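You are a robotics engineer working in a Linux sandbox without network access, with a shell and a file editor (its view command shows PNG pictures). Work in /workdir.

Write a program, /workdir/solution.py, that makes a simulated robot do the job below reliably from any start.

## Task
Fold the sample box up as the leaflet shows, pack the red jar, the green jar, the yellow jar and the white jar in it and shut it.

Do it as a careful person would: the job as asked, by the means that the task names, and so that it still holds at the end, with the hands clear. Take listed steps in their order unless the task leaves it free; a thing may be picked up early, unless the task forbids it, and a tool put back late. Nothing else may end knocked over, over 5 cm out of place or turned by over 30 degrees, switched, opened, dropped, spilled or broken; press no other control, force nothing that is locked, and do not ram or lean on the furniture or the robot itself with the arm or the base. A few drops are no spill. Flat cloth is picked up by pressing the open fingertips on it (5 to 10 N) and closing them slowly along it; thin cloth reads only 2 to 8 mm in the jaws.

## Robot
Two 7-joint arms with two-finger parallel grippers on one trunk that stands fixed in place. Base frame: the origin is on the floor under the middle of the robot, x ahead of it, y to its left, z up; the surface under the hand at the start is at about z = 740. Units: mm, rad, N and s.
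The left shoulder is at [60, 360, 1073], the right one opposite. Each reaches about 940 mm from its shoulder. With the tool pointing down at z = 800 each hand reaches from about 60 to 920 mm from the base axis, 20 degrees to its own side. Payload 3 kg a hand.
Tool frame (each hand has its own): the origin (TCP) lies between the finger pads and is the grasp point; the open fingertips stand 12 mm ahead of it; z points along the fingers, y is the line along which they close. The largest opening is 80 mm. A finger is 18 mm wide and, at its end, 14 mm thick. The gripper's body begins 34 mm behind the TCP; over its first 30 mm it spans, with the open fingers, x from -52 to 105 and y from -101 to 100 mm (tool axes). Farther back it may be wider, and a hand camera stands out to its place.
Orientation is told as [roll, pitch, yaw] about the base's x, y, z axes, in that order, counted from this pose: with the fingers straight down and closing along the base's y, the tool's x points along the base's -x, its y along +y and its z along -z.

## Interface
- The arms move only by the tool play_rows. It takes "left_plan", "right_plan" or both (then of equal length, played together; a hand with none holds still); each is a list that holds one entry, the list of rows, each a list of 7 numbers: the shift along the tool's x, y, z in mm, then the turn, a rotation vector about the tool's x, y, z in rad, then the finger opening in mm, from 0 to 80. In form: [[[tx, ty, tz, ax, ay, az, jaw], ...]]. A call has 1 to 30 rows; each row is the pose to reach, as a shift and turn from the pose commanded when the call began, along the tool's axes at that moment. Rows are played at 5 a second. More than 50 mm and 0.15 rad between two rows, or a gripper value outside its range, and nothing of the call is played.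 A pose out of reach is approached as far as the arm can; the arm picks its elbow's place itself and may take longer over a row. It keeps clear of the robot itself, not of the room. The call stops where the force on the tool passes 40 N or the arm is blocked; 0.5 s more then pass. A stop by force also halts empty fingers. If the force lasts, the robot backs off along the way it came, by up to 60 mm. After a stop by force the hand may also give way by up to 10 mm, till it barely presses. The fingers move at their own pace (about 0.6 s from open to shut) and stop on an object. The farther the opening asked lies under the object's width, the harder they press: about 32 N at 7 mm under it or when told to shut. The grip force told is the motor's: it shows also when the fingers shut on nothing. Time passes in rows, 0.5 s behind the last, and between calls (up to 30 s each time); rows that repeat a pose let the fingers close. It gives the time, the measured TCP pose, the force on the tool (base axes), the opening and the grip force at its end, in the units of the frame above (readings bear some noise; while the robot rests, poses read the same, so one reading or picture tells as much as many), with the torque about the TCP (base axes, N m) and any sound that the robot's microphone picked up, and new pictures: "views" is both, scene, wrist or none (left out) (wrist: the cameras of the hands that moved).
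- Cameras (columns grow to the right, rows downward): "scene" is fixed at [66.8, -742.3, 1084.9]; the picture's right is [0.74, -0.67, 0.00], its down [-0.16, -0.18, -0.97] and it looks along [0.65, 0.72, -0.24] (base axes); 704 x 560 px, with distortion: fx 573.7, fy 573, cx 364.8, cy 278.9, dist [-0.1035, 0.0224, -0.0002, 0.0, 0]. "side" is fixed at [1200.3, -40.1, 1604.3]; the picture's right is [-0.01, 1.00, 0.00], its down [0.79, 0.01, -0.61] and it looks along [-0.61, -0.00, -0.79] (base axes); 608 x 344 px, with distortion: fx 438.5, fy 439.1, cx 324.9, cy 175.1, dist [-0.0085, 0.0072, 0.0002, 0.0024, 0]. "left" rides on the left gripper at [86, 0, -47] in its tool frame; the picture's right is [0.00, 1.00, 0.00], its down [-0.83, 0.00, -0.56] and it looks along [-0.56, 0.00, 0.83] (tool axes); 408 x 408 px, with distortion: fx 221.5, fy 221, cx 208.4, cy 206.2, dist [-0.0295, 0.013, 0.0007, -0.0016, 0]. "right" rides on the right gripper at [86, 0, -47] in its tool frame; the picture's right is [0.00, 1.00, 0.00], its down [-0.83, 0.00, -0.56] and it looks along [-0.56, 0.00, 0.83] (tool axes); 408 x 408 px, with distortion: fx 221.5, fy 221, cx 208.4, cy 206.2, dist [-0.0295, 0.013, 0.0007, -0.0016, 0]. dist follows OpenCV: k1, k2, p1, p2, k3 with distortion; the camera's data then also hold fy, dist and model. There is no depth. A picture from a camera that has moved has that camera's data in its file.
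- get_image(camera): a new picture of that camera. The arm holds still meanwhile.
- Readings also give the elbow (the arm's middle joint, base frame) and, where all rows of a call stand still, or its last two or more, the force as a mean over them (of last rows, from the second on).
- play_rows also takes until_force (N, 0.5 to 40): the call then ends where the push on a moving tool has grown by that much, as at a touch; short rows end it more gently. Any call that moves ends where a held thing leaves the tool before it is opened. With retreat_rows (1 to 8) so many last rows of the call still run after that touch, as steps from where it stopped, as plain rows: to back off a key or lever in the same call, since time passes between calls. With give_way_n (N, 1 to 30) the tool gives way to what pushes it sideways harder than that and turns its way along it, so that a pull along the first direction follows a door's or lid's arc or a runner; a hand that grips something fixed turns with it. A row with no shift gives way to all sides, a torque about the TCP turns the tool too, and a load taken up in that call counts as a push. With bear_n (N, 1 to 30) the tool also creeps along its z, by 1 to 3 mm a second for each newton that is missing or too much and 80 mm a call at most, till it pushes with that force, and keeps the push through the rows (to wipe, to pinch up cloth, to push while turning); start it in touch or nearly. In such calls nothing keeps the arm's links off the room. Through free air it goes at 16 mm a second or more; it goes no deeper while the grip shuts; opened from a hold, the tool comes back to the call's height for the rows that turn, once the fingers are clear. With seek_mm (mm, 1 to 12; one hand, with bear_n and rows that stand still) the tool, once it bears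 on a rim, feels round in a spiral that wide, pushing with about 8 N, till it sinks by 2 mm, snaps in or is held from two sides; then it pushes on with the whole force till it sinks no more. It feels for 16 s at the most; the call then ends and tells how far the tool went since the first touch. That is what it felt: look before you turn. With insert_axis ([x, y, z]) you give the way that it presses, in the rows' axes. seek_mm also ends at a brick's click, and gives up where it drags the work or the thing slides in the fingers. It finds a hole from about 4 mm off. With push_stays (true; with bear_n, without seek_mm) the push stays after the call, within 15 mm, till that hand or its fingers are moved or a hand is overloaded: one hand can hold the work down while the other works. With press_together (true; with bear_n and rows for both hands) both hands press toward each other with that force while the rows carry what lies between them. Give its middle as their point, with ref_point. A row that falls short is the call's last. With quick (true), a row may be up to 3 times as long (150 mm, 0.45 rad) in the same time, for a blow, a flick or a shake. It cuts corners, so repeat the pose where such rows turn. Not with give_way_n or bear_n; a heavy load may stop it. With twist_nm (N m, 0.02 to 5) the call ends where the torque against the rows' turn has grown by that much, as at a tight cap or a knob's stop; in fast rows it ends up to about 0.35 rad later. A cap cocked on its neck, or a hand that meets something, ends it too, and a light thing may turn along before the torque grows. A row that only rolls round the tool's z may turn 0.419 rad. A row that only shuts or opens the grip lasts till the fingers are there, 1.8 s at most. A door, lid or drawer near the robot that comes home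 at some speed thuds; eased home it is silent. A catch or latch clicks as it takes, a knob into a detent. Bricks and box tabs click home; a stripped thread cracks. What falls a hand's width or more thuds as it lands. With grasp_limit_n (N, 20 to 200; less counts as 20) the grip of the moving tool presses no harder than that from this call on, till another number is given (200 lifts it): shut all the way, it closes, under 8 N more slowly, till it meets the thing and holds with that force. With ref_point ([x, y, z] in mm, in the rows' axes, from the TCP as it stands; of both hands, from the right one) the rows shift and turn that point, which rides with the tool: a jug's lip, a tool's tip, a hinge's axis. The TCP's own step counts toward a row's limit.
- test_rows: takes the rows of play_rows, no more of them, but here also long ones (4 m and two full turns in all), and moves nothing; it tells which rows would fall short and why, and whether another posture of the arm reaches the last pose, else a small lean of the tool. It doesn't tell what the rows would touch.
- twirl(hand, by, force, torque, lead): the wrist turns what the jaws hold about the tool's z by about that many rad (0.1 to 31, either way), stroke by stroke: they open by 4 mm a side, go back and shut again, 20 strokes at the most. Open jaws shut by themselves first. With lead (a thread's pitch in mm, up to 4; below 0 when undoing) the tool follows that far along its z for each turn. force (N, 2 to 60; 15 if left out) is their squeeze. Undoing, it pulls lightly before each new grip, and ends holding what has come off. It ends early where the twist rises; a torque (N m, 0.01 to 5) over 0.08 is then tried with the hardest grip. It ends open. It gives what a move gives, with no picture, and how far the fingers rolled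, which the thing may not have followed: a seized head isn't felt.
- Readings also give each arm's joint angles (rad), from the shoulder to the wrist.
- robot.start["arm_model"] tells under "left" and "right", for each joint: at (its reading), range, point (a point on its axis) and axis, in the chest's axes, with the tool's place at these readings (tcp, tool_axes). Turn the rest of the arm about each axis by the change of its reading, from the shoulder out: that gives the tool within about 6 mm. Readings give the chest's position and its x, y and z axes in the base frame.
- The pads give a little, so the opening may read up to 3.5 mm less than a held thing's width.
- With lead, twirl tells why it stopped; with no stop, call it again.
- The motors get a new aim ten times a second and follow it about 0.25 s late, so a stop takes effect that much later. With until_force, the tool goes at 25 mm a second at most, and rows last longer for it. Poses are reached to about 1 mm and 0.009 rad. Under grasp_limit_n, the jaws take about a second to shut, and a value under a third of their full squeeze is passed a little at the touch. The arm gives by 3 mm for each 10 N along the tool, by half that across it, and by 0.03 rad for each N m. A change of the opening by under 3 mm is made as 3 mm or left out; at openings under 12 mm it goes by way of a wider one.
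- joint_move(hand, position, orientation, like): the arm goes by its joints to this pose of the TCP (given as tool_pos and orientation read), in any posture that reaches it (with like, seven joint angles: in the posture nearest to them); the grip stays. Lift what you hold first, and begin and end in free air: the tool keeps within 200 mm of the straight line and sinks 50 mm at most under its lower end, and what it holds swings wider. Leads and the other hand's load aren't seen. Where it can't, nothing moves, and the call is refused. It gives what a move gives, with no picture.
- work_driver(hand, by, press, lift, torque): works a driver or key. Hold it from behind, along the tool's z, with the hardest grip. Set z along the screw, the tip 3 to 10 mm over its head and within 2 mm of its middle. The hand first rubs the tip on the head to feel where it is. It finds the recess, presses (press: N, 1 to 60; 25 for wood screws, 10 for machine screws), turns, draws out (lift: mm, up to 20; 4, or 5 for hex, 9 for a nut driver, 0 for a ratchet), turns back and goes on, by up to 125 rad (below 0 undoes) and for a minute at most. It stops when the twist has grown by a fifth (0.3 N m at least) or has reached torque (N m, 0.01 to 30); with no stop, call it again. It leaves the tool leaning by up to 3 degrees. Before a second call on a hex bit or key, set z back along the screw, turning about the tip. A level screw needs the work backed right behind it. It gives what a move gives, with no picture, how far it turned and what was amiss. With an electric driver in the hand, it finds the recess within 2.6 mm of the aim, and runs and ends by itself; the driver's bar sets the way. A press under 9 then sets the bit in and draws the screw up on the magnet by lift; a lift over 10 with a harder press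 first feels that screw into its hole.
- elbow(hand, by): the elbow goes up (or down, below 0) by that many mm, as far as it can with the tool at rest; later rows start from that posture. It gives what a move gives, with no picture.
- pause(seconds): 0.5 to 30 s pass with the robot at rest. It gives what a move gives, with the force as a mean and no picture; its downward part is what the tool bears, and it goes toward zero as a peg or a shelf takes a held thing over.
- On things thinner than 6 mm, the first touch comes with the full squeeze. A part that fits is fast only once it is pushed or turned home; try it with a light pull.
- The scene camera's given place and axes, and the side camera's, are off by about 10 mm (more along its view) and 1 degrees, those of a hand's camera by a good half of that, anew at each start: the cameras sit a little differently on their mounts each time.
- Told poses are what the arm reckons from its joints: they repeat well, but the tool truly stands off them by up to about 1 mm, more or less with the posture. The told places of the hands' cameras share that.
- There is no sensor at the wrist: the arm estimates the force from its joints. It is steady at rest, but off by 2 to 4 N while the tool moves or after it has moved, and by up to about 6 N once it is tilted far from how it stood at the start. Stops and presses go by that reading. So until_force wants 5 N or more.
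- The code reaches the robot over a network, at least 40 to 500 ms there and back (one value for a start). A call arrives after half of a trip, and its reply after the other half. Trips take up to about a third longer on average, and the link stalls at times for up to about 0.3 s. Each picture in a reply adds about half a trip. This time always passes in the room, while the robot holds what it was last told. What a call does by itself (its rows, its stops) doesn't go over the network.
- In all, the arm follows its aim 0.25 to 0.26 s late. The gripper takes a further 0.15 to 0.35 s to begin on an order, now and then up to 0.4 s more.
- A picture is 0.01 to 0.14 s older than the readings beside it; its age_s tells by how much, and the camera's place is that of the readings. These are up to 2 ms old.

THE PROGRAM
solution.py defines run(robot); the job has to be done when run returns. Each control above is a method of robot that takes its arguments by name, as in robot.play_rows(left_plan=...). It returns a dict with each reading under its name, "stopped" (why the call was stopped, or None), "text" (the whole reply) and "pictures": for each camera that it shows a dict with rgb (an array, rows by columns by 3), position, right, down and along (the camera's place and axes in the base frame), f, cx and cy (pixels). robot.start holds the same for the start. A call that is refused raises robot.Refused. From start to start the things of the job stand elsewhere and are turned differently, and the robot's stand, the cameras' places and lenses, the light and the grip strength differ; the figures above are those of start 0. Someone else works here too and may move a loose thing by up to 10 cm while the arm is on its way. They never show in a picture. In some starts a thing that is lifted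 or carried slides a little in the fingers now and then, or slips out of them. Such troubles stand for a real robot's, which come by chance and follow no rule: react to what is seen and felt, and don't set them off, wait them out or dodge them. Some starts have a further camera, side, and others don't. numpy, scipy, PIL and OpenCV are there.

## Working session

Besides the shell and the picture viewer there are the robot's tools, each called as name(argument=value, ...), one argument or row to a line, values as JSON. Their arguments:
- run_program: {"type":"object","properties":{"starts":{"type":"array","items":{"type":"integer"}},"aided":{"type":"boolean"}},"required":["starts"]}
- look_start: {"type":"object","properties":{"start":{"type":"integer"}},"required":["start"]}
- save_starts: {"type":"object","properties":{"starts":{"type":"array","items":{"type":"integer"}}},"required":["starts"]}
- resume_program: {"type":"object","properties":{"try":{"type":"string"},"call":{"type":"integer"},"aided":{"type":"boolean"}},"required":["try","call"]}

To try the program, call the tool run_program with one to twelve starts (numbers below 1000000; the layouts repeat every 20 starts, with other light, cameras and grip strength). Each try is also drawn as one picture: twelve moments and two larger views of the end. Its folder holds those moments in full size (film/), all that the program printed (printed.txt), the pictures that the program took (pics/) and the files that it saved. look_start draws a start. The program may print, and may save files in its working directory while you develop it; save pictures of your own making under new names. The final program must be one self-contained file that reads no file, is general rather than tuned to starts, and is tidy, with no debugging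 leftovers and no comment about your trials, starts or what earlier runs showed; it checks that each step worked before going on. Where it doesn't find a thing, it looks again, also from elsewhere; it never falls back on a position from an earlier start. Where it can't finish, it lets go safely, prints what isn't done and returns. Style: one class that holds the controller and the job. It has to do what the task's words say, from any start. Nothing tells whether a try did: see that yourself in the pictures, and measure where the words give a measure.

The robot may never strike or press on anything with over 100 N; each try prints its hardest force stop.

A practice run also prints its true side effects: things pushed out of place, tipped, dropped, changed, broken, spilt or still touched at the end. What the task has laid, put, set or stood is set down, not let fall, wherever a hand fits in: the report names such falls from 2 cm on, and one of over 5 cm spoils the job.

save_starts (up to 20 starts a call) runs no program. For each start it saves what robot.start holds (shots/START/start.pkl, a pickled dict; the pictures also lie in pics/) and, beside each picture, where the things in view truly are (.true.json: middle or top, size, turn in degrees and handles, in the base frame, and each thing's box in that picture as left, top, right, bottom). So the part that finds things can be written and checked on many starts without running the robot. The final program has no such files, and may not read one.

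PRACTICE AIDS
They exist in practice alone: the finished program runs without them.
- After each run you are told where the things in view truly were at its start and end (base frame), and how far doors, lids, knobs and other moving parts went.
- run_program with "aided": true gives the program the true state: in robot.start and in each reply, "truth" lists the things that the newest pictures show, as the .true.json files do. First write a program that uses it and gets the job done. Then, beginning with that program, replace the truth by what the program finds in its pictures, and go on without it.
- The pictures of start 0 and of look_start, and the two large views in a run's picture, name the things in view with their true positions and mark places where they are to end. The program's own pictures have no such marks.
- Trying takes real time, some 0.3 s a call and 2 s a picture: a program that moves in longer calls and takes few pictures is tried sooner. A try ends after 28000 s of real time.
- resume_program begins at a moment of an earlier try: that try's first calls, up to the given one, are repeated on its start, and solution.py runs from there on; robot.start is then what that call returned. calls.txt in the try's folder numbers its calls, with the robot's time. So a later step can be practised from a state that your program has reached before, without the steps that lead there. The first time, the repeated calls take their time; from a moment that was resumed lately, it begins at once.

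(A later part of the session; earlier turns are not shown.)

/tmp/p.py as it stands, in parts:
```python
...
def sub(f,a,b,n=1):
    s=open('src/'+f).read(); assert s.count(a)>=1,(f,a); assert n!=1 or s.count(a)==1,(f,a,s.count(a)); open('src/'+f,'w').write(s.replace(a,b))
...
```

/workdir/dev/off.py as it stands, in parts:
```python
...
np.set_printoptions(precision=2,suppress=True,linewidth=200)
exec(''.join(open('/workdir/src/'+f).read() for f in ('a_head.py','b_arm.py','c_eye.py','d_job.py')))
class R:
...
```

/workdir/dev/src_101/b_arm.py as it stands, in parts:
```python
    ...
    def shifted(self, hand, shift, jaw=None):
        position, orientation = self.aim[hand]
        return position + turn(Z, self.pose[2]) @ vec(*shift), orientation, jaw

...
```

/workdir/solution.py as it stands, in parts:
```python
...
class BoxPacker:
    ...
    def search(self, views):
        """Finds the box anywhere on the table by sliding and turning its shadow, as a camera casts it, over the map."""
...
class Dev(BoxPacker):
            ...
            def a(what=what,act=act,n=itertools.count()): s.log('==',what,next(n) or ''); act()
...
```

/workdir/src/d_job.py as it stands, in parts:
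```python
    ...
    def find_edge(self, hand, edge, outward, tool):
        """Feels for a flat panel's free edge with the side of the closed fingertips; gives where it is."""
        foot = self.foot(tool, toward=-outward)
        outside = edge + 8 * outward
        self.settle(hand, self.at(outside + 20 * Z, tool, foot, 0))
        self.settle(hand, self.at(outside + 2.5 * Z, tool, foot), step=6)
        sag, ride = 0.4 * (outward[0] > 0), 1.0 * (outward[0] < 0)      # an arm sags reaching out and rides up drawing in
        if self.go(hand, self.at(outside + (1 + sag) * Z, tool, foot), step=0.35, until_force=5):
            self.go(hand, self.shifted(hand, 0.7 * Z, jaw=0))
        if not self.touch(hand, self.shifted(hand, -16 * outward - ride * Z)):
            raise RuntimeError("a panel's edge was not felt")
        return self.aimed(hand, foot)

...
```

```bash
cd /workdir && python3 - <<'EOF'
import sys; sys.path.insert(0,'/tmp')
from p import *
sub('d_job.py',"self.shifted(hand, -16 * outward - ride * Z)","self.shifted(hand, -19 * outward - 1.2 * ride * Z)")
EOF
grep -n "sag, ride" src/d_job.py; cat src/c_eye.py
```

```text
114:        sag, ride = 0.4 * (outward[0] > 0), 1.0 * (outward[0] < 0)      # an arm sags reaching out and rides up drawing in
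    # ------------------------------------------------------------------ pictures

    def photos(self, hands=HANDS):
        return [self.develop(hand, self.note(self.robot.get_image(camera=hand))['pictures'][hand]) for hand in hands]

    def develop(self, hand, picture):
        """Prepares a hand camera's picture: how much warmer than the blue table each pixel is."""
        rgb = cv2.GaussianBlur(picture['rgb'].astype(np.float32), (0, 0), 0.7)
        light = rgb.sum(axis=2) + 15
        warmth = (rgb[..., 0] - rgb[..., 2]) / light
        level = self.table_warmth.get(hand, np.percentile(warmth, 15))
        alike = warmth[np.abs(warmth - level) < 0.03]
        if alike.size > 10000:
            level = np.median(alike)
        self.table_warmth.setdefault(hand, level)
        tint = warmth - level
        greenish = (rgb[..., 1] - (rgb[..., 0] + rgb[..., 2]) / 2) / light
        lit = light > 110
        table, card = lit & (tint < 0.04) & (greenish < 0.04), lit & (tint > 0.13) & (np.abs(greenish) < 0.045)
        bright = light / (np.median(light[table | card]) if (table | card).any() else np.inf)
        amber = (tint > 0.25) & (greenish > 0.02) & (greenish < 0.35 * tint - 0.052)      # the jars' glass
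        return {'hand': hand, 'origin': vec(*picture['position']),
                'axes': np.column_stack([picture[k] for k in ('right', 'down', 'along')]),
                'focal': vec(picture['f'], picture.get('fy', picture['f'])),
                'centre': vec(picture['cx'], picture['cy']), 'dist': picture.get('dist', [0] * 5),
                'tint': tint, 'light': light, 'table': table, 'card': card, 'amber': amber,
                'red': (greenish < -0.045) & (tint > 0.13),
                'green': (greenish > 0.04) & (tint < 0.12),
                'yellow': (greenish > 0.033) & (tint > 0.2) & (bright > 0.75) & ~amber,
                'white': (np.abs(greenish) < 0.025) & (np.abs(tint - 0.085) < 0.04) & (bright > 1.08)}

    def project(self, view, points, mount=None):
        """Pixels of points in the base frame, and whether they lie ahead of the camera."""
        mount = self.mount[view['hand']] if mount is None else mount
        q = ((points - view['origin']) @ view['axes'] - mount[:3]) @ Rotation.from_rotvec(np.radians(mount[3:])).as_matrix()
        depth = np.maximum(q[..., 2], 20)
        x, y = q[..., 0] / depth, q[..., 1] / depth
        k1, k2, p1, p2, k3 = view['dist']
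        r = np.minimum(x * x + y * y, 2.2)
        g = 1 + k1 * r + k2 * r ** 2 + k3 * r ** 3
        bent = np.stack([x * g + 2 * p1 * x * y + p2 * (r + 2 * x * x), y * g + p1 * (r + 2 * y * y) + 2 * p2 * x * y], -1)
        return bent * view['focal'] + view['centre'], q[..., 2] > 20

    @staticmethod
    def sample(image, pixels):
        pixels = pixels.astype(np.float32)
        return cv2.remap(image.astype(np.float32), pixels[..., 0], pixels[..., 1], cv2.INTER_LINEAR)

    def from_above(self, view, image, height, cells=None):
        """An image of the view, laid out on the table's map as if all it shows lay at this height."""
        cells = self.cells if cells is None else cells
        pixels, ahead = self.project(view, np.dstack([cells, np.full(cells.shape[:2], TABLE + height)]))
        return self.sample(image, pixels) * ahead

    # ------------------------------------------------------------------ the box's shape

    @staticmethod
    def rims():
        """Points along each panel's outline, on both of its faces."""
        rims = {}
        for name, (_, _, _, outline) in PANELS.items():
            corners = np.array(outline, float)
            points, ways = [], []
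            for a, b in zip(corners, np.roll(corners, -1, axis=0)):
                length = np.linalg.norm(b - a)
                for f in np.linspace(0, 1, int(length / 6) + 2)[:-1]:
                    points.append(a + f * (b - a))
                    ways.append((b - a) / length * (f > 0))
            flat = np.array([points, np.add(points, ways)])
            rims[name] = np.stack([np.dstack([flat, np.full(flat.shape[:2], z)]) for z in (1.2, CARD)])
        return rims

    def shape(self, pose, angles):
        """The rim points in the base frame: panel -> array [face, point or its neighbour, number, xyz]."""
        rock = turn(X, -angles['base'])
        frames = {'base': (turn(Z, pose[2]) @ rock, self.to_base(HINGE - rock @ HINGE, pose))}
        for name, (parent, crease, outward, _) in PANELS.items():
            if parent:
                rotation, shift = frames[parent]
                angle = angles['inner' if name == 'top' else name]      # the wall's narrow top takes half of the roll
                fold, pivot = turn(np.cross(outward, Z), angle), vec(*crease, CARD / 2)
                frames[name] = (rotation @ fold, shift + rotation @ (pivot - fold @ pivot))
        return {name: self.rim[name] @ rotation.T + shift for name, (rotation, shift) in frames.items()}

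    @staticmethod
    def paint(size, polygons):
        mask = np.zeros(size, np.uint8)
        for points in polygons:
            if len(points) > 2:
                cv2.fillConvexPoly(mask, cv2.convexHull(np.round(points * 16).astype(np.int32)), 1, shift=4)
        return mask

    def silhouette(self, view, shape, scale=1):
        seen = (self.project(view, points[:, 0].reshape(-1, 3)) for points in shape.values())
        return self.paint(tuple(scale * n for n in view['tint'].shape), [scale * pixels[ahead] for pixels, ahead in seen])

    def mismatch(self, views, pose, angles):
        """Pixels of bare table under the box's silhouette, less the pixels of card under it."""
        shape = self.shape(pose, angles)
        masks = [self.silhouette(view, shape) > 0 for view in views]
        return sum(int(v['table'][m].sum()) - int(v['card'][m].sum()) for v, m in zip(views, masks))

    def edges(self, view, shape, reach):
        """Pairs the silhouette's points with the card's edge against the table, up to `reach` pixels away.

        Gives (face, number) of each paired rim point, its outward direction in the picture, how far along
        that direction the edge lies, and the number of points that could have been paired.
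        """
        mask = self.silhouette(view, shape, 2)
        pixels, ahead = self.project(view, np.concatenate(list(shape.values()), axis=2))
        way = pixels[1, 1] - pixels[1, 0]
        length = np.linalg.norm(way, axis=1)
        number = np.tile(np.flatnonzero((length > 0.1) & ahead.all(axis=(0, 1))), 2)
        normal = way[number, ::-1] * (1, -1) / length[number, None] * np.repeat([1, -1], len(number) // 2)[:, None]
        face = ((pixels[1, 0, number] - pixels[0, 0, number]) * normal).sum(axis=1) > 0
        start = pixels[face.astype(int), 0, number]

        def across(image, offsets, scale=1):
            return self.sample(image, scale * (start[:, None] + normal[:, None] * np.asarray(offsets)[:, None]))
        cover = across(mask, [-3, -1, 1, 2.5, 4], 2)
        outer = (cover[:, :2].min(axis=1) > 0.5) & (cover[:, 2:].max(axis=1) < 0.5)
        offsets = np.arange(-reach - 2.5, reach + 3, 0.5)
        warm, card, table = (across(image, offsets) for image in (view['tint'] * view['light'], view['card'], view['table']))
        open_to_view = outer & ((card + table)[:, [0, -1]].min(axis=1) > 0.5)
        excess = warm[:, 5:-5] - (warm[:, 1:-9] + warm[:, 9:-1]) / 2
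        crossing = (excess[:, :-1] > 0) & (excess[:, 1:] <= 0) & (card[:, 1:-10] > 0.5) & (table[:, 10:-1] > 0.5)
        place = offsets[5:-6] + 0.5 * excess[:, :-1] / np.maximum(excess[:, :-1] - excess[:, 1:], 1e-6)
        place = np.where(crossing, place, np.inf)
        place = place[np.arange(len(place)), np.abs(place).argmin(axis=1)]
        good = outer & np.isfinite(place)
        found = ((start * normal).sum(axis=1) + place)[good]
        return (face[good].astype(int), number[good]), normal[good], found, int((open_to_view | good).sum())

    def fit(self, views, creases=(), calibrate=False, reaches=(6, 3, 3), within=1.5):
        """Fits the box's pose, the creases' angles and, if asked, the cameras' mounts to the card's edges.

        Gives the share of the visible silhouette that then lies on an edge.
        """
        def unpack(p):
            mounts = dict(zip(HANDS, p[-12:].reshape(2, 6))) if calibrate else self.mount
            return p[:3], {**self.angles, **dict(zip(creases, p[3:]))}, mounts

        def misses(p, pairs):
            pose, angles, mounts = unpack(p)
            points = np.concatenate(list(self.shape(pose, angles).values()), axis=2)[:, 0]
            return np.concatenate([(self.project(view, points[which], mounts[view['hand']])[0] * normal).sum(axis=1) - found
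                                   for view, (which, normal, found, _) in zip(views, pairs)])
        p = np.concatenate([self.pose, [self.angles[c] for c in creases]] + [self.mount[h] for h in HANDS if calibrate])
        prior, spread = p.copy(), np.array([30, 30, 10] + [4] * len(creases) + [8, 8, 8, 1, 1, 1] * 2 * calibrate)
        leeway = np.array([np.inf] * 3 + [7] * len(creases) + [np.inf] * 12 * calibrate)
        for reach in reaches:
            shape = self.shape(self.pose, self.angles)
            pairs = [self.edges(view, shape, reach) for view in views]
            p = least_squares(lambda q: np.concatenate([misses(q, pairs), 0.3 * (q - prior) / spread]), p,
                              bounds=(prior - leeway, prior + leeway), x_scale=spread,
                              loss='cauchy', f_scale=reach / 5, max_nfev=15).x
            self.pose, self.angles, self.mount = unpack(p)
        return (np.abs(misses(p, pairs)) < within).sum() / max(sum(pair[3] for pair in pairs), 60)

    def search(self, views):
        """Finds the box anywhere on the table by sliding and turning its shadow, as a camera casts it, over the map."""
        maps = [(self.from_above(v, v['card'], CARD) - self.from_above(v, v['table'], CARD)).astype(np.float32) for v in views]
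        best = (-np.inf, None)
        for yaw in range(90, 271, 3):       # with the lid toward the right hand
            shape, score = self.shape(vec(*self.pose[:2], yaw), self.angles), 0
            for view, image in zip(views, maps):
                eye, shadows = view['origin'], []
                for points in shape.values():
                    rays = points[:, 0].reshape(-1, 3) - eye
                    spots = eye + rays * (TABLE - eye[2]) / np.minimum(rays[:, 2:], -50)
                    shadows.append((spots[:, 1::-1] - self.pose[1::-1]) / self.CELL + 100)
                shadow = self.paint((201, 201), shadows)
                kernel = 2.0 * shadow - cv2.dilate(shadow, np.ones((7, 7), np.uint8))
                score = score + cv2.filter2D(image, -1, kernel.astype(np.float32), borderType=cv2.BORDER_CONSTANT)
            cell = np.unravel_index(score.argmax(), score.shape)
            best = max(best, (score[cell], (*self.cells[cell], yaw)))
        self.pose = vec(*best[1])

    def read_creases(self, views, creases, expected):
        """Takes the angles of these creases that explain the views best; in doubt, those expected."""
        expected, fitted = ([angles[crease] for crease in creases] for angles in (expected, self.angles))
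        guesses = itertools.product(np.arange(0, 111, 5 * len(creases)), repeat=len(creases))
        best = min(itertools.chain([expected, fitted], guesses), key=lambda guess: (
            self.mismatch(views, self.pose, {**self.angles, **dict(zip(creases, guess))})
            + 4 * np.abs(np.subtract(guess, expected)).sum()))
        self.angles = {**self.angles, **dict(zip(creases, best))}

    def read_ear(self, name, view):
        """A folded ear has only card behind it: takes the angle at which its cut edges lie on the most contrast."""
        contrast = cv2.GaussianBlur(np.minimum(np.hypot(*np.gradient(np.log(view['light']))), 0.05), (0, 0), 1)
        cut = np.abs(self.rim[name][0, 0, :, 1]) > 85

        def score(angle):
            points = self.shape(self.pose, {**self.angles, name: angle})[name][:, 0, cut]
            return self.sample(contrast, self.project(view, points)[0]).mean()
        self.angles[name] = max(range(33, 121, 3), key=score)

    def check_unmoved(self, *hands):
        shape = self.shape(self.pose, self.angles)
        for view in self.photos(hands):
            under = cv2.erode(self.silhouette(view, shape), np.ones((11, 11), np.uint8)) > 0
            if view['table'][under].sum() > 0.03 * under.sum() + 300:
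                raise RuntimeError('the box has been moved')

    # ------------------------------------------------------------------ the table and the jars

    @staticmethod
    def stand_out(image, grain):
        """For each cell of a map: by how much a disc of a jar's size there exceeds the ring around it."""
        radius = np.linalg.norm(np.mgrid[-24:25:grain, -24:25:grain], axis=0)
        disc, ring = radius < JAR_RADIUS - 0.5, (radius > JAR_RADIUS + 0.5) & (radius < 24.5)
        return cv2.filter2D(image.astype(np.float32), -1, disc / disc.sum() - ring / ring.sum())

    def patches(self, view, mask):
        """Places where the mask shows something of a jar's size, with table or card around it."""
        close = np.linalg.norm(self.cells - view['origin'][:2], axis=2) < 1.5 * (view['origin'][2] - TABLE)
        rough = self.stand_out(self.from_above(view, mask, JAR_HEIGHT), self.CELL) * close
        ground = self.from_above(view, view['table'] | view['card'], JAR_HEIGHT)
        for _ in range(6):
            if rough.max() < 0.25:
                return
            middle = self.cells[np.unravel_index(rough.argmax(), rough.shape)]
            distance = np.linalg.norm(self.cells - middle, axis=2)
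            rough[distance < 16] = 0
            if ground[(distance > 26) & (distance < 45)].mean() > 0.35:
                yield middle

    def find_jar(self, name, view):
        """How well the most lid-like patch of the jar's colour stands out, and its place."""
        radius = np.linalg.norm(AROUND, axis=2)
        best = (0, None)
        for middle in self.patches(view, view[name]):
            shade = self.from_above(view, view[name] * view['light'], JAR_HEIGHT, middle + AROUND)
            alike = np.exp(-((shade / max(np.percentile(shade[radius < 17], 65), 1) - 1) / 0.22) ** 2)
            fine = self.stand_out(alike, 1) * (radius < 20)
            if fine.max() > best[0]:
                best = (fine.max(), middle + AROUND[fine >= fine.max() - 0.01].mean(axis=0))
        return best

    def jar_outline(self, eye, place, axis):
        """Where around a place the eye sees a jar's cap and label, and where its amber foot, if it lies along `axis`."""
        side = X if axis[2] else np.cross(Z, axis)
        ring = JAR_RADIUS * np.array([turn(axis, a) @ side for a in range(0, 360, 20)])
        centre = vec(*place, TABLE + (JAR_HEIGHT / 2 if axis[2] else JAR_RADIUS))
        parts = []
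        for start, end in ((-7, 15), (-15, -7)):
            rays = np.vstack([centre + ring + along * axis for along in (start, end)]) - eye
            spots = (eye + rays * (TABLE + JAR_HEIGHT - eye[2]) / rays[:, 2:])[:, :2] - place - AROUND[0, 0]
            parts.append(self.paint(AROUND.shape[:2], [spots[:, ::-1]]) > 0)
        top, foot = parts
        return (top, foot & ~top) if (eye - centre) @ axis > -7 else (top & ~foot, foot)

    def read_jar(self, name, view):
        """Finds a jar however it lies: how well it fits, its place, and the way from its foot to its cap."""
        def total(image, zone):
            return cv2.filter2D(image, -1, zone.astype(np.float32), borderType=cv2.BORDER_CONSTANT)
        best = (0, None, None)
        for middle in self.patches(view, view[name] | view['amber']):
            if any(np.linalg.norm(middle - place) < 30 for other, place in self.jars.items() if other != name):
                continue
            colour, amber = (self.from_above(view, view[key], JAR_HEIGHT, middle + AROUND).astype(np.float32)
                             for key in (name, 'amber'))
            for axis in [Z, -Z] + [turn(Z, a) @ X for a in range(0, 360, 6)]:
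                top, foot = self.jar_outline(view['origin'], middle, axis)
                whole = top | foot
                border = (cv2.dilate(whole.astype(np.uint8), np.ones((9, 9), np.uint8)) > 0) & ~whole
                match = (total(colour, top) + total(amber, foot)) / whole.sum() - total(colour + amber, border) / border.sum()
                if match.max() > best[0]:
                    best = (match.max(), middle + AROUND[match >= match.max() - 0.005].mean(axis=0), axis)
        return best

    def map_table(self, views):
        """Notes where these views show bare table and where they show jars."""
        for view in views:
            close = np.linalg.norm(self.cells - view['origin'][:2], axis=2) < 2 * (view['origin'][2] - TABLE)
            self.bare |= close & (self.from_above(view, view['table'], 0) > 0.6)
        edge, _ = self.free_table()
        for name in JARS:
            match, place = max((self.find_jar(name, view) for view in views), key=lambda found: found[0])
            clear = match > (0.7 if name == 'white' else 0.55)      # the floor and the leaflet are white, too
            if clear and place[0] > edge and np.linalg.norm(place - self.jars.get(name, place)) < 130:
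                self.jars[name] = place
                self.covered |= np.linalg.norm(self.cells - place, axis=2) < 45

    def sight(self, name, view):
        """Takes from a view where a jar is and whether it has fallen over; tells whether the view shows it."""
        self.map_table([view])
        (match, place), axis = self.find_jar(name, view), Z
        if match < 0.78:
            match, place, axis = self.read_jar(name, view)
        self.jars.pop(name, None)
        if match > 0.5:
            self.jars[name], self.axis[name] = place, axis
        return name in self.jars

    def free_table(self):
        """The table's front edge, and for each y of the map how far out the table is free."""
        shape = self.shape(self.pose, dict.fromkeys(PANELS, 0.0))
        outlines = [(points[0, 0, :, 1::-1] - self.cells[0, 0, ::-1]) / self.CELL for points in shape.values()]
        self.covered |= self.paint(self.bare.shape, outlines) > 0
        bare = cv2.morphologyEx(self.bare.astype(np.uint8), cv2.MORPH_OPEN, np.ones((3, 3), np.uint8))
        _, patches, sizes, _ = cv2.connectedComponentsWithStats(bare)
        top = np.isin(patches, 1 + np.flatnonzero(sizes[1:, cv2.CC_STAT_HEIGHT] * self.CELL > 200))
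        xs, ys = self.cells[:, 0, 0], self.cells[0, :, 1]
        edge = np.percentile(xs[top.argmax(axis=0)][(np.abs(ys) < 450) & top.any(axis=0)], 35)
        known = cv2.morphologyEx(bare | self.covered, cv2.MORPH_CLOSE, np.ones((9, 9), np.uint8))
        blocked = (known == 0) & (xs[:, None] > edge + 220)
        blocked[-1] = True
        return edge, xs[blocked.argmax(axis=0)]

    # ------------------------------------------------------------------ looking

    def look_down(self, places, height=420):
        """Pictures straight down from over these places (hand -> x, y)."""
        tool = turn(Y, 34) @ NEUTRAL
        self.rise(200)
        self.move({hand: (vec(*place, TABLE + height) - tool @ CAMERA, tool, 80) for hand, place in places.items()}, rest=1)
        return self.photos(places)

    def perch(self, swivel=0):
        """Takes the hands over the box's two ends, from where their cameras face each other, and takes pictures."""
        height, lid_end = (250, 200) if self.lid_lifted else (140, 245)
        self.rise(height)
        for hand, y, tool in (('left', -150, FRONT), ('right', 245, BACK)):
            if self.aim[hand][1][2, 2] > -0.6 or abs(self.reading[hand + '_joint angles'][2]) > 1.3:
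                self.rise(280)
                with contextlib.suppress(self.robot.Refused):
                    self.take_posture(hand, self.at((0, y, 280), tool))
        square = np.clip(180 - self.pose[2], -45, 45) if swivel else 0
        ways = {'left': self.at((0.7 * swivel, -130, height), turn(Z, square + swivel) @ FRONT, jaw=80),
                'right': self.at((0.7 * swivel, lid_end, height), turn(Z, square - swivel) @ BACK, jaw=80)}
        self.move(ways, rest=1)
        for hand in HANDS:
            if abs(self.reading[hand + '_joint angles'][2]) > 0.45:
                self.note(self.robot.elbow(hand=hand, by=250))
        return self.photos()

    def find_box(self):
        """Looks for the box from high above, from one place after another till its outline fits."""
        last_seen = self.pose
        for x, y in ((540, -200), (470, -330), (620, -100)):
            views = self.look_down({'left': (x + 20, y + 460), 'right': (x, y)})
            for _ in range(2):
                self.search(views)
            if self.fit(views, reaches=(12, 7, 4), within=5) > 0.5:
                return views
            self.pose = last_seen
        raise RuntimeError('the box is not to be seen')

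    def survey(self):
        """Finds the flat blank, uses it to calibrate the hand cameras, and maps the table."""
        views = self.find_box()
        for swivel in (150, 80, 0):
            views += self.perch(swivel)
        if self.fit(views, calibrate=True, reaches=(16, 10, 6, 3, 3)) < 0.75:
            self.mount = {hand: np.zeros(6) for hand in HANDS}
            raise RuntimeError('the pictures of the blank do not agree')
        self.map_table(views)
        self.views = views[-2:]
        self.fit(self.views)

    def sagging(self):
        """The angles that change by themselves once the lid is lifted. The empty box may then rest on its back wall."""
        if self.angles['back'] > 20 and not any(map(self.is_packed, JARS)):
            states = [{**self.angles, 'base': tilt} for tilt in (0, self.angles['back'])]
            self.angles = min(states, key=partial(self.mismatch, self.views, self.pose))
        return ['back', 'lid'] * self.lid_lifted + ['base'] * self.rocked()

    def look(self, *groups):
        """Measures the box's pose and the angles in each group of creases anew; those of a lifted lid always."""
        for lost in (False, True, True):
            if lost:
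                self.map_table(self.find_box())
            self.views = self.perch()
            pose, expected, sagging = self.pose, dict(self.angles), self.sagging()
            for reaches in ((14, 6), (6, 3)):
                for group in filter(None, (sagging[:2], *groups)):
                    self.read_creases(self.views, group, expected)
                self.fit(self.views, sagging, reaches=reaches)
            if self.fit(self.views, sum(groups, sagging)) > 0.6:
                self.map_table(self.views)
                return
            self.pose, self.angles = pose, expected
        raise RuntimeError('the box does not look as it should')
```

```bash
cd /workdir && dev/mk final && awk 'length>128{print FILENAME": "FNR": "length}' solution.py; python3 -m pyflakes solution.py 2>&1 | head; python3 - <<'EOF'
import ast,re
t=open('/workdir/solution.py').read(); a=ast.parse(t)
names=[n.name for n in ast.walk(a) if isinstance(n,ast.FunctionDef)]+[x.id for n in a.body if isinstance(n,ast.Assign) for x in ast.walk(n.targets[0]) if isinstance(x,ast.Name)]
print([n for n in names if len(re.findall(r'\b'+n+r'\b',t))<2])
attrs=set(re.findall(r'self\.(\w+)',t)); print([x for x in attrs if len(re.findall(r'\.'+x+r'\b',t))<2 and x not in names])
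print(len(t.splitlines()), [l for l in t.splitlines() if re.search(r'truth|open\(|trial|start \d|debug|pickle',l)])
EOF
cp solution.py /tmp/final_107.py; cp -r src dev/src_107
```

```text
python3.13: No module named pyflakes
['__init__']
[]
1463 []
```

run_program(
  starts=[81,82,83,84,85,86],
)

```text
start 81: the program ran to its end; ended at 1068 s after 525 calls; force stops 0; side effects: none; picture: runs/107_start81/film.png
truly, at the start (base frame, mm): sample box middle [571.0, -194.0, 741.0], turned 170.0 degrees; red jar middle [571.0, 113.0, 755.0], turned -90.0 degrees; sample box inside top [571.0, -196.0, 743.0], turned 170.0 degrees; green jar middle [587.0, 230.0, 755.0], turned -165.0 degrees; yellow jar middle [456.0, 171.0, 755.0], turned 79.0 degrees; white jar middle [721.0, 156.0, 755.0], turned 53.0 degrees; sample box front wall middle [590.0, -92.0, 741.0], turned to -0.0 degrees (shut 90.0, open 0.0); sample box left side middle [683.0, -214.0, 741.0], turned to -0.0 degrees (shut 90.0, open 0.0); sample box wall top middle [595.0, -63.0, 741.0], turned to -0.0 degrees (shut 90.0, open 0.0); sample box left front ear middle [701.0, -113.0, 741.0], turned to -0.0 degrees (shut 90.0, open 0.0); sample box inner wall middle [601.0, -34.0, 741.0], turned to -0.0 degrees (shut 90.0, open 0.0); sample box back wall middle [553.0, -295.0, 741.0], turned to -0.0 degrees (shut 90.0, open 0.0); sample box right side middle [460.0, -173.0, 741.0], turned to -0.0 degrees (shut 90.0, open 0.0); sample box right front ear middle [479.0, -73.0, 741.0], turned to -0.0 degrees (shut 90.0, open 0.0); sample box left back ear middle [664.0, -315.0, 741.0], turned to 0.0 degrees (shut 90.0, open 0.0); box leaflet middle [843.0, -326.0, 873.0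], turned -90.0 degrees
truly, at the end (base frame, mm): sample box middle [514.0, -113.0, 741.0], turned 180.0 degrees; red jar middle [546.0, -141.0, 758.0], turned -100.0 degrees; sample box inside top [514.0, -115.0, 743.0], turned 180.0 degrees; green jar middle [482.0, -141.0, 758.0], turned -175.0 degrees; yellow jar middle [546.0, -93.0, 758.0], turned 70.0 degrees; white jar middle [481.0, -93.0, 758.0], turned 43.0 degrees; sample box wall top middle [514.0, -40.0, 795.0], turned to 88.7 degrees (shut 90.0, open 0.0); sample box lid flap middle [514.0, -48.0, 775.0], turned to 88.3 degrees (shut 90.0, open 0.0); sample box front wall middle [514.0, -36.0, 768.0], turned to 89.5 degrees (shut 90.0, open 0.0); sample box inner wall middle [514.0, -44.0, 769.0], turned to 90.5 degrees (shut 90.0, open 0.0); sample box lid middle [514.0, -121.0, 796.0], turned to 91.3 degrees (shut 90.0, open 0.0); sample box left front ear middle [572.0, -40.0, 768.0], turned to 89.6 degrees (shut 90.0, open 0.0); sample box right front ear middle [457.0, -40.0, 768.0], turned to 89.6 degrees (shut 90.0, open 0.0); sample box back wall middle [514.0, -191.0, 768.0], turned to 87.5 degrees (shut 90.0, open 0.0); sample box right back ear middle [456.0, -187.0, 768.0], turned to 89.4 degrees (shut 90.0, open 0.0); sample box left lid wing middle [595.0, -117.0, 776.0], turned to 92.3 degrees (shut 90.0, open 0.0)
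truly, parts that move: sample box front wall turns from 90 (shut) to 0 (open) degrees: -0 at the start, -0.1 to 91.1 on the way, 89.5 at the end; sample box left side turns from 90 (shut) to 0 (open) degrees: -0 at the start, -0 to 134.3 on the way, 89.1 at the end; sample box wall top turns from 90 (shut) to 0 (open) degrees: -0 at the start, -0.4 to 95.9 on the way, 88.7 at the end; sample box left front ear turns from 90 (shut) to 0 (open) degrees: -0 at the start, -0.1 to 145.2 on the way, 89.6 at the end; sample box inner wall turns from 90 (shut) to 0 (open) degrees: -0 at the start, -1.1 to 109 on the way, 90.5 at the end; sample box back wall turns from 90 (shut) to 0 (open) degrees: -0 at the start, -0.5 to 90.5 on the way, 87.5 at the end; sample box right side turns from 90 (shut) to 0 (open) degrees: -0 at the start, -0 to 132.6 on the way, 89.1 at the end; sample box right front ear turns from 90 (shut) to 0 (open) degrees: -0 at the start, -0 to 149.1 on the way, 89.6 at the end
The box is folded, packed and shut.

start 82: the program ran to its end; ended at 1174 s after 590 calls; force stops 1, the hardest at 40 N; side effects: none; picture: runs/107_start82/film.png
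truly, at the start (base frame, mm): sample box middle [470.0, -57.0, 741.0], turned 180.0 degrees; red jar middle [502.0, 349.0, 755.0], turned -162.0 degrees; sample box inside top [470.0, -58.0, 743.0], turned 180.0 degrees; green jar middle [417.0, 248.0, 755.0], turned 177.0 degrees; yellow jar middle [497.0, 210.0, 755.0], turned -104.0 degrees; white jar middle [342.0, 332.0, 755.0], turned 156.0 degrees; sample box left side middle [583.0, -58.0, 741.0], turned to -0.0 degrees (shut 90.0, open 0.0); sample box left front ear middle [584.0, 45.0, 741.0], turned to -0.0 degrees (shut 90.0, open 0.0); sample box front wall middle [471.0, 47.0, 741.0], turned to -0.0 degrees (shut 90.0, open 0.0); sample box wall top middle [471.0, 76.0, 741.0], turned to -0.0 degrees (shut 90.0, open 0.0); sample box left back ear middle [582.0, -160.0, 741.0], turned to 0.0 degrees (shut 90.0, open 0.0); sample box inner wall middle [471.0, 106.0, 741.0], turned to -0.0 degrees (shut 90.0, open 0.0); sample box back wall middle [469.0, -160.0, 741.0], turned to -0.0 degrees (shut 90.0, open 0.0); sample box right side middle [357.0, -56.0, 741.0], turned to -0.0 degrees (shut 90.0, open 0.0); sample box right front ear middle [358.0, 47.0, 741.0], turned to -0.0 degrees (shut 90.0, open 0.0); box leaflet middle [766.0, -203.0, 873.0], turned -100.0 degrees
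truly, at the end (base frame, mm): sample box middle [499.0, -63.0, 741.0], turned -180.0 degrees; red jar middle [531.0, -90.0, 758.0], turned -172.0 degrees; sample box inside top [499.0, -64.0, 743.0], turned -180.0 degrees; green jar middle [466.0, -89.0, 758.0], turned 167.0 degrees; yellow jar middle [529.0, -42.0, 758.0], turned -114.0 degrees; white jar middle [468.0, -41.0, 758.0], turned 146.0 degrees; sample box wall top middle [499.0, 11.0, 795.0], turned to 87.9 degrees (shut 90.0, open 0.0); sample box lid flap middle [499.0, 3.0, 775.0], turned to 89.5 degrees (shut 90.0, open 0.0); sample box front wall middle [499.0, 14.0, 768.0], turned to 89.5 degrees (shut 90.0, open 0.0); sample box inner wall middle [499.0, 7.0, 769.0], turned to 91.3 degrees (shut 90.0, open 0.0); sample box lid middle [499.0, -69.0, 796.0], turned to 90.3 degrees (shut 90.0, open 0.0); sample box left front ear middle [557.0, 11.0, 768.0], turned to 89.6 degrees (shut 90.0, open 0.0); sample box right front ear middle [442.0, 11.0, 768.0], turned to 89.6 degrees (shut 90.0, open 0.0); sample box back wall middle [499.0, -140.0, 768.0], turned to 88.6 degrees (shut 90.0, open 0.0); sample box right back ear middle [442.0, -136.0, 768.0], turned to 89.5 degrees (shut 90.0, open 0.0); sample box left lid wing middle [580.0, -65.0, 776.0], turned to 92.9 degrees (shut 90.0, open 0.0)
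truly, parts that move: sample box left side turns from 90 (shut) to 0 (open) degrees: -0 at the start, -0 to 134 on the way, 89.1 at the end; sample box left front ear turns from 90 (shut) to 0 (open) degrees: -0 at the start, -0 to 147 on the way, 89.6 at the end; sample box front wall turns from 90 (shut) to 0 (open) degrees: -0 at the start, -0.4 to 90.8 on the way, 89.5 at the end; sample box wall top turns from 90 (shut) to 0 (open) degrees: -0 at the start, -0.4 to 96.6 on the way, 87.9 at the end; sample box left back ear turns from 90 (shut) to 0 (open) degrees: 0 at the start, 0 to 146.5 on the way, 89.5 at the end; sample box inner wall turns from 90 (shut) to 0 (open) degrees: -0 at the start, -1 to 106.6 on the way, 91.3 at the end; sample box back wall turns from 90 (shut) to 0 (open) degrees: -0 at the start, -0.2 to 90.5 on the way, 88.6 at the end; sample box right side turns from 90 (shut) to 0 (open) degrees: -0 at the start, -0 to 134.4 on the way, 89.1 at the end
The box is folded, packed and shut.

start 83: the program ran to its end; ended at 1281 s after 569 calls; force stops 0; side effects: none; picture: runs/107_start83/film.png
truly, at the start (base frame, mm): sample box middle [497.0, -64.0, 741.0], turned 164.0 degrees; red jar middle [572.0, 203.0, 755.0], turned -39.0 degrees; sample box inside top [496.0, -65.0, 743.0], turned 164.0 degrees; green jar middle [516.0, 294.0, 755.0], turned -117.0 degrees; yellow jar middle [471.0, 183.0, 755.0], turned -175.0 degrees; white jar middle [586.0, 378.0, 755.0], turned 42.0 degrees; sample box left side middle [605.0, -96.0, 741.0], turned to -0.0 degrees (shut 90.0, open 0.0); sample box back wall middle [468.0, -163.0, 741.0], turned to -0.0 degrees (shut 90.0, open 0.0); sample box left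 back ear middle [576.0, -194.0, 741.0], turned to 0.0 degrees (shut 90.0, open 0.0); sample box front wall middle [526.0, 35.0, 741.0], turned to -0.0 degrees (shut 90.0, open 0.0); sample box left front ear middle [634.0, 3.0, 741.0], turned to -0.0 degrees (shut 90.0, open 0.0); sample box right side middle [388.0, -32.0, 741.0], turned to -0.0 degrees (shut 90.0, open 0.0); sample box wall top middle [534.0, 64.0, 741.0], turned to -0.0 degrees (shut 90.0, open 0.0); box leaflet middle [814.0, -120.0, 873.0], turned -100.0 degrees; sample box right back ear middle [360.0, -130.0, 741.0], turned to 0.0 degrees (shut 90.0, open 0.0); sample box inner wall middle [543.0, 92.0, 741.0], turned to -0.0 degrees (shut 90.0, open 0.0)
truly, at the end (base frame, mm): sample box middle [521.0, -84.0, 741.0], turned -178.0 degrees; red jar middle [554.0, -110.0, 758.0], turned -47.0 degrees; sample box inside top [521.0, -86.0, 743.0], turned -178.0 degrees; green jar middle [490.0, -112.0, 758.0], turned -123.0 degrees; yellow jar middle [552.0, -61.0, 758.0], turned 178.0 degrees; white jar middle [488.0, -65.0, 758.0], turned 35.0 degrees; sample box wall top middle [517.0, -11.0, 795.0], turned to 87.3 degrees (shut 90.0, open 0.0); sample box lid flap middle [518.0, -19.0, 775.0], turned to 88.3 degrees (shut 90.0, open 0.0); sample box front wall middle [517.0, -8.0, 768.0], turned to 89.5 degrees (shut 90.0, open 0.0); sample box inner wall middle [518.0, -15.0, 769.0], turned to 91.9 degrees (shut 90.0, open 0.0); sample box left front ear middle [575.0, -9.0, 768.0], turned to 89.6 degrees (shut 90.0, open 0.0); sample box lid middle [521.0, -92.0, 796.0], turned to 91.3 degrees (shut 90.0, open 0.0); sample box right front ear middle [460.0, -14.0, 768.0], turned to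 89.6 degrees (shut 90.0, open 0.0); sample box back wall middle [524.0, -162.0, 768.0], turned to 87.6 degrees (shut 90.0, open 0.0); sample box left lid wing middle [602.0, -84.0, 776.0], turned to 92.4 degrees (shut 90.0, open 0.0); sample box right back ear middle [466.0, -160.0, 768.0], turned to 89.4 degrees (shut 90.0, open 0.0)
truly, parts that move: sample box left side turns from 90 (shut) to 0 (open) degrees: -0 at the start, -0 to 133.6 on the way, 89 at the end; sample box back wall turns from 90 (shut) to 0 (open) degrees: -0 at the start, -0.5 to 90.5 on the way, 87.6 at the end; sample box left back ear turns from 90 (shut) to 0 (open) degrees: 0 at the start, 0 to 146.2 on the way, 89.4 at the end; sample box front wall turns from 90 (shut) to 0 (open) degrees: -0 at the start, -1.4 to 91 on the way, 89.5 at the end; sample box left front ear turns from 90 (shut) to 0 (open) degrees: -0 at the start, -0 to 144.6 on the way, 89.6 at the end; sample box right side turns from 90 (shut) to 0 (open) degrees: -0 at the start, -0 to 132.7 on the way, 89 at the end; sample box wall top turns from 90 (shut) to 0 (open) degrees: -0 at the start, -0.4 to 96.3 on the way, 87.3 at the end; sample box right back ear turns from 90 (shut) to 0 (open) degrees: 0 at the start, 0 to 147.3 on the way, 89.4 at the end
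The box is folded, packed and shut.

start 84: the program ran to its end; ended at 1083 s after 555 calls; force stops 0; side effects: none; picture: runs/107_start84/film.png
truly, at the start (base frame, mm): sample box middle [493.0, -123.0, 741.0], turned -171.0 degrees; red jar middle [601.0, 144.0, 755.0], turned 68.0 degrees; sample box inside top [493.0, -124.0, 743.0], turned -171.0 degrees; green jar middle [733.0, 152.0, 755.0], turned -144.0 degrees; yellow jar middle [458.0, 145.0, 755.0], turned -33.0 degrees; white jar middle [527.0, 349.0, 755.0], turned -173.0 degrees; sample box back wall middle [509.0, -225.0, 741.0], turned to -0.0 degrees (shut 90.0, open 0.0); sample box left side middle [605.0, -105.0, 741.0], turned to -0.0 degrees (shut 90.0, open 0.0); sample box right side middle [381.0, -140.0, 741.0], turned to 0.0 degrees (shut 90.0, open 0.0); sample box front wall middle [477.0, -21.0, 741.0], turned to -0.0 degrees (shut 90.0, open 0.0); sample box left back ear middle [620.0, -207.0, 741.0], turned to 0.0 degrees (shut 90.0, open 0.0); sample box right back ear middle [397.0, -241.0, 741.0], turned to 0.0 degrees (shut 90.0, open 0.0); sample box wall top middle [473.0, 9.0, 741.0], turned to -0.0 degrees (shut 90.0, open 0.0); sample box left front ear middle [589.0, -4.0, 741.0], turned to -0.0 degrees (shut 90.0, open 0.0); sample box right front ear middle [366.0, -39.0, 741.0], turned to -0.0 degrees (shut 90.0, open 0.0); sample box lid middle [524.0, -322.0, 741.0], turned to 0.0 degrees (shut 90.0, open 0.0)
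truly, at the end (base frame, mm): sample box middle [519.0, -114.0, 741.0], turned -180.0 degrees; red jar middle [551.0, -140.0, 758.0], turned 58.0 degrees; sample box inside top [519.0, -116.0, 743.0], turned -180.0 degrees; green jar middle [488.0, -139.0, 758.0], turned -154.0 degrees; yellow jar middle [552.0, -93.0, 758.0], turned -34.0 degrees; white jar middle [487.0, -92.0, 758.0], turned 173.0 degrees; sample box wall top middle [519.0, -40.0, 795.0], turned to 84.9 degrees (shut 90.0, open 0.0); sample box lid flap middle [519.0, -48.0, 776.0], turned to 89.4 degrees (shut 90.0, open 0.0); sample box front wall middle [519.0, -37.0, 768.0], turned to 89.5 degrees (shut 90.0, open 0.0); sample box inner wall middle [519.0, -44.0, 769.0], turned to 94.3 degrees (shut 90.0, open 0.0); sample box lid middle [519.0, -120.0, 796.0], turned to 90.3 degrees (shut 90.0, open 0.0); sample box left front ear middle [577.0, -40.0, 768.0], turned to 89.6 degrees (shut 90.0, open 0.0); sample box right front ear middle [462.0, -41.0, 768.0], turned to 89.6 degrees (shut 90.0, open 0.0); sample box back wall middle [520.0, -191.0, 768.0], turned to 88.4 degrees (shut 90.0, open 0.0); sample box left lid wing middle [601.0, -116.0, 776.0], turned to 92.1 degrees (shut 90.0, open 0.0); sample box right lid wing middle [438.0, -117.0, 776.0], turned to 92.0 degrees (shut 90.0, open 0.0)
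truly, parts that move: sample box back wall turns from 90 (shut) to 0 (open) degrees: -0 at the start, -0.5 to 90.5 on the way, 88.4 at the end; sample box left side turns from 90 (shut) to 0 (open) degrees: -0 at the start, -0 to 133.5 on the way, 88.9 at the end; sample box right side turns from 90 (shut) to 0 (open) degrees: 0 at the start, 0 to 131.5 on the way, 88.9 at the end; sample box front wall turns from 90 (shut) to 0 (open) degrees: -0 at the start, -0 to 90.9 on the way, 89.5 at the end; sample box left back ear turns from 90 (shut) to 0 (open) degrees: 0 at the start, 0 to 145.2 on the way, 89.5 at the end; sample box right back ear turns from 90 (shut) to 0 (open) degrees: 0 at the start, 0 to 150.6 on the way, 89.5 at the end; sample box wall top turns from 90 (shut) to 0 (open) degrees: -0 at the start, -0.4 to 96.7 on the way, 84.9 at the end; sample box left front ear turns from 90 (shut) to 0 (open) degrees: -0 at the start, -0.2 to 146.2 on the way, 89.6 at the end
pack the yellow jar: the yellow jar slipped from the fingers
The box is folded, packed and shut.

start 85: the program ran to its end; ended at 1206 s after 554 calls; force stops 0; side effects: none; picture: runs/107_start85/film.png
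truly, at the start (base frame, mm): sample box middle [590.0, -44.0, 741.0], turned 177.0 degrees; red jar middle [525.0, 190.0, 755.0], turned 154.0 degrees; sample box inside top [590.0, -45.0, 743.0], turned 177.0 degrees; green jar middle [535.0, 294.0, 755.0], turned 66.0 degrees; yellow jar middle [401.0, 87.0, 755.0], turned 113.0 degrees; white jar middle [440.0, 187.0, 755.0], turned 74.0 degrees; sample box right side middle [477.0, -38.0, 741.0], turned to -0.0 degrees (shut 90.0, open 0.0); sample box right back ear middle [472.0, -140.0, 741.0], turned to 0.0 degrees (shut 90.0, open 0.0); sample box right front ear middle [482.0, 64.0, 741.0], turned to -0.0 degrees (shut 90.0, open 0.0); sample box back wall middle [585.0, -147.0, 741.0], turned to -0.0 degrees (shut 90.0, open 0.0); sample box front wall middle [595.0, 59.0, 741.0], turned to -0.0 degrees (shut 90.0, open 0.0); sample box wall top middle [597.0, 89.0, 741.0], turned to -0.0 degrees (shut 90.0, open 0.0); sample box right lid wing middle [477.0, -243.0, 741.0], turned to 0.0 degrees (shut 90.0, open 0.0); sample box inner wall middle [598.0, 119.0, 741.0], turned to -0.0 degrees (shut 90.0, open 0.0); sample box lid middle [580.0, -245.0, 741.0], turned to 0.0 degrees (shut 90.0, open 0.0); sample box left side middle [703.0, -50.0, 741.0], turned to -0.0 degrees (shut 90.0, open 0.0)
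truly, at the end (base frame, mm): sample box middle [519.0, -115.0, 741.0], turned -179.0 degrees; red jar middle [552.0, -142.0, 758.0], turned 146.0 degrees; sample box inside top [520.0, -117.0, 743.0], turned -179.0 degrees; green jar middle [488.0, -142.0, 758.0], turned 57.0 degrees; yellow jar middle [551.0, -93.0, 758.0], turned 104.0 degrees; white jar middle [487.0, -94.0, 758.0], turned 65.0 degrees; sample box wall top middle [518.0, -41.0, 795.0], turned to 90.0 degrees (shut 90.0, open 0.0); sample box lid flap middle [518.0, -50.0, 777.0], turned to 88.7 degrees (shut 90.0, open 0.0); sample box front wall middle [518.0, -38.0, 768.0], turned to 89.5 degrees (shut 90.0, open 0.0); sample box inner wall middle [518.0, -45.0, 768.0], turned to 89.2 degrees (shut 90.0, open 0.0); sample box lid middle [520.0, -122.0, 797.0], turned to 90.8 degrees (shut 90.0, open 0.0); sample box left front ear middle [576.0, -40.0, 768.0], turned to 89.6 degrees (shut 90.0, open 0.0); sample box right front ear middle [461.0, -42.0, 768.0], turned to 89.6 degrees (shut 90.0, open 0.0); sample box back wall middle [521.0, -193.0, 768.0], turned to 87.5 degrees (shut 90.0, open 0.0); sample box left lid wing middle [601.0, -117.0, 776.0], turned to 92.7 degrees (shut 90.0, open 0.0); sample box right lid wing middle [438.0, -120.0, 776.0], turned to 92.1 degrees (shut 90.0, open 0.0)
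truly, parts that move: sample box right side turns from 90 (shut) to 0 (open) degrees: -0 at the start, -0 to 131.5 on the way, 89.2 at the end; sample box right back ear turns from 90 (shut) to 0 (open) degrees: 0 at the start, 0 to 147.2 on the way, 89.4 at the end; sample box right front ear turns from 90 (shut) to 0 (open) degrees: -0 at the start, -0 to 148.7 on the way, 89.6 at the end; sample box back wall turns from 90 (shut) to 0 (open) degrees: -0 at the start, -0.6 to 90.5 on the way, 87.5 at the end; sample box front wall turns from 90 (shut) to 0 (open) degrees: -0 at the start, -0.7 to 90.9 on the way, 89.5 at the end; sample box wall top turns from 90 (shut) to 0 (open) degrees: -0 at the start, -0.3 to 96.5 on the way, 90 at the end; sample box right lid wing turns from 90 (shut) to 0 (open) degrees: 0 at the start, 0 to 155.8 on the way, 92.1 at the end; sample box inner wall turns from 90 (shut) to 0 (open) degrees: -0 at the start, -1.2 to 107.6 on the way, 89.2 at the end
The box is folded, packed and shut.

start 86: the program ran to its end; ended at 1090 s after 510 calls; force stops 0; side effects: none; picture: runs/107_start86/film.png
truly, at the start (base frame, mm): sample box middle [577.0, -138.0, 741.0], turned -151.0 degrees; red jar middle [685.0, 312.0, 755.0], turned 26.0 degrees; sample box inside top [577.0, -140.0, 743.0], turned -151.0 degrees; green jar middle [659.0, 214.0, 755.0], turned -39.0 degrees; yellow jar middle [526.0, 193.0, 755.0], turned -99.0 degrees; white jar middle [666.0, 142.0, 755.0], turned 10.0 degrees; sample box front wall middle [526.0, -48.0, 741.0], turned to -0.0 degrees (shut 90.0, open 0.0); sample box right side middle [478.0, -194.0, 741.0], turned to -0.0 degrees (shut 90.0, open 0.0); sample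 box wall top middle [511.0, -22.0, 741.0], turned to -0.0 degrees (shut 90.0, open 0.0); sample box right front ear middle [428.0, -105.0, 741.0], turned to -0.0 degrees (shut 90.0, open 0.0); sample box inner wall middle [497.0, 3.0, 741.0], turned to -0.0 degrees (shut 90.0, open 0.0); sample box back wall middle [627.0, -228.0, 741.0], turned to -0.0 degrees (shut 90.0, open 0.0); sample box left side middle [675.0, -83.0, 741.0], turned to -0.0 degrees (shut 90.0, open 0.0); sample box left front ear middle [625.0, 6.0, 741.0], turned to -0.0 degrees (shut 90.0, open 0.0); sample box right back ear middle [528.0, -283.0, 741.0], turned to 0.0 degrees (shut 90.0, open 0.0); sample box left back ear middle [725.0, -172.0, 741.0], turned to 0.0 degrees (shut 90.0, open 0.0)
truly, at the end (base frame, mm): sample box middle [524.0, -116.0, 741.0], turned -180.0 degrees; red jar middle [557.0, -142.0, 758.0], turned 16.0 degrees; sample box inside top [524.0, -117.0, 743.0], turned -180.0 degrees; green jar middle [493.0, -141.0, 758.0], turned -48.0 degrees; yellow jar middle [557.0, -92.0, 758.0], turned -108.0 degrees; white jar middle [493.0, -93.0, 758.0], turned 1.0 degrees; sample box wall top middle [523.0, -42.0, 795.0], turned to 90.4 degrees (shut 90.0, open 0.0); sample box lid flap middle [523.0, -50.0, 772.0], turned to 88.4 degrees (shut 90.0, open 0.0); sample box front wall middle [523.0, -39.0, 768.0], turned to 89.5 degrees (shut 90.0, open 0.0); sample box inner wall middle [523.0, -46.0, 768.0], turned to 88.9 degrees (shut 90.0, open 0.0); sample box left front ear middle [581.0, -42.0, 768.0], turned to 89.6 degrees (shut 90.0, open 0.0); sample box right front ear middle [466.0, -42.0, 768.0], turned to 89.6 degrees (shut 90.0, open 0.0); sample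 box lid middle [524.0, -122.0, 794.0], turned to 91.5 degrees (shut 90.0, open 0.0); sample box back wall middle [524.0, -193.0, 768.0], turned to 88.5 degrees (shut 90.0, open 0.0); sample box left back ear middle [581.0, -189.0, 768.0], turned to 89.5 degrees (shut 90.0, open 0.0); sample box right back ear middle [466.0, -189.0, 768.0], turned to 89.5 degrees (shut 90.0, open 0.0)
truly, parts that move: sample box front wall turns from 90 (shut) to 0 (open) degrees: -0 at the start, -0.9 to 91 on the way, 89.5 at the end; sample box right side turns from 90 (shut) to 0 (open) degrees: -0 at the start, -0 to 132.3 on the way, 89.1 at the end; sample box wall top turns from 90 (shut) to 0 (open) degrees: -0 at the start, -0.4 to 96.6 on the way, 90.4 at the end; sample box right front ear turns from 90 (shut) to 0 (open) degrees: -0 at the start, -0 to 145.8 on the way, 89.6 at the end; sample box inner wall turns from 90 (shut) to 0 (open) degrees: -0 at the start, -1 to 109.4 on the way, 88.9 at the end; sample box back wall turns from 90 (shut) to 0 (open) degrees: -0 at the start, -0.3 to 90.5 on the way, 88.5 at the end; sample box left side turns from 90 (shut) to 0 (open) degrees: -0 at the start, -0 to 134.3 on the way, 89.1 at the end; sample box left front ear turns from 90 (shut) to 0 (open) degrees: -0 at the start, -0 to 145.4 on the way, 89.6 at the end
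The box is folded, packed and shut.
```

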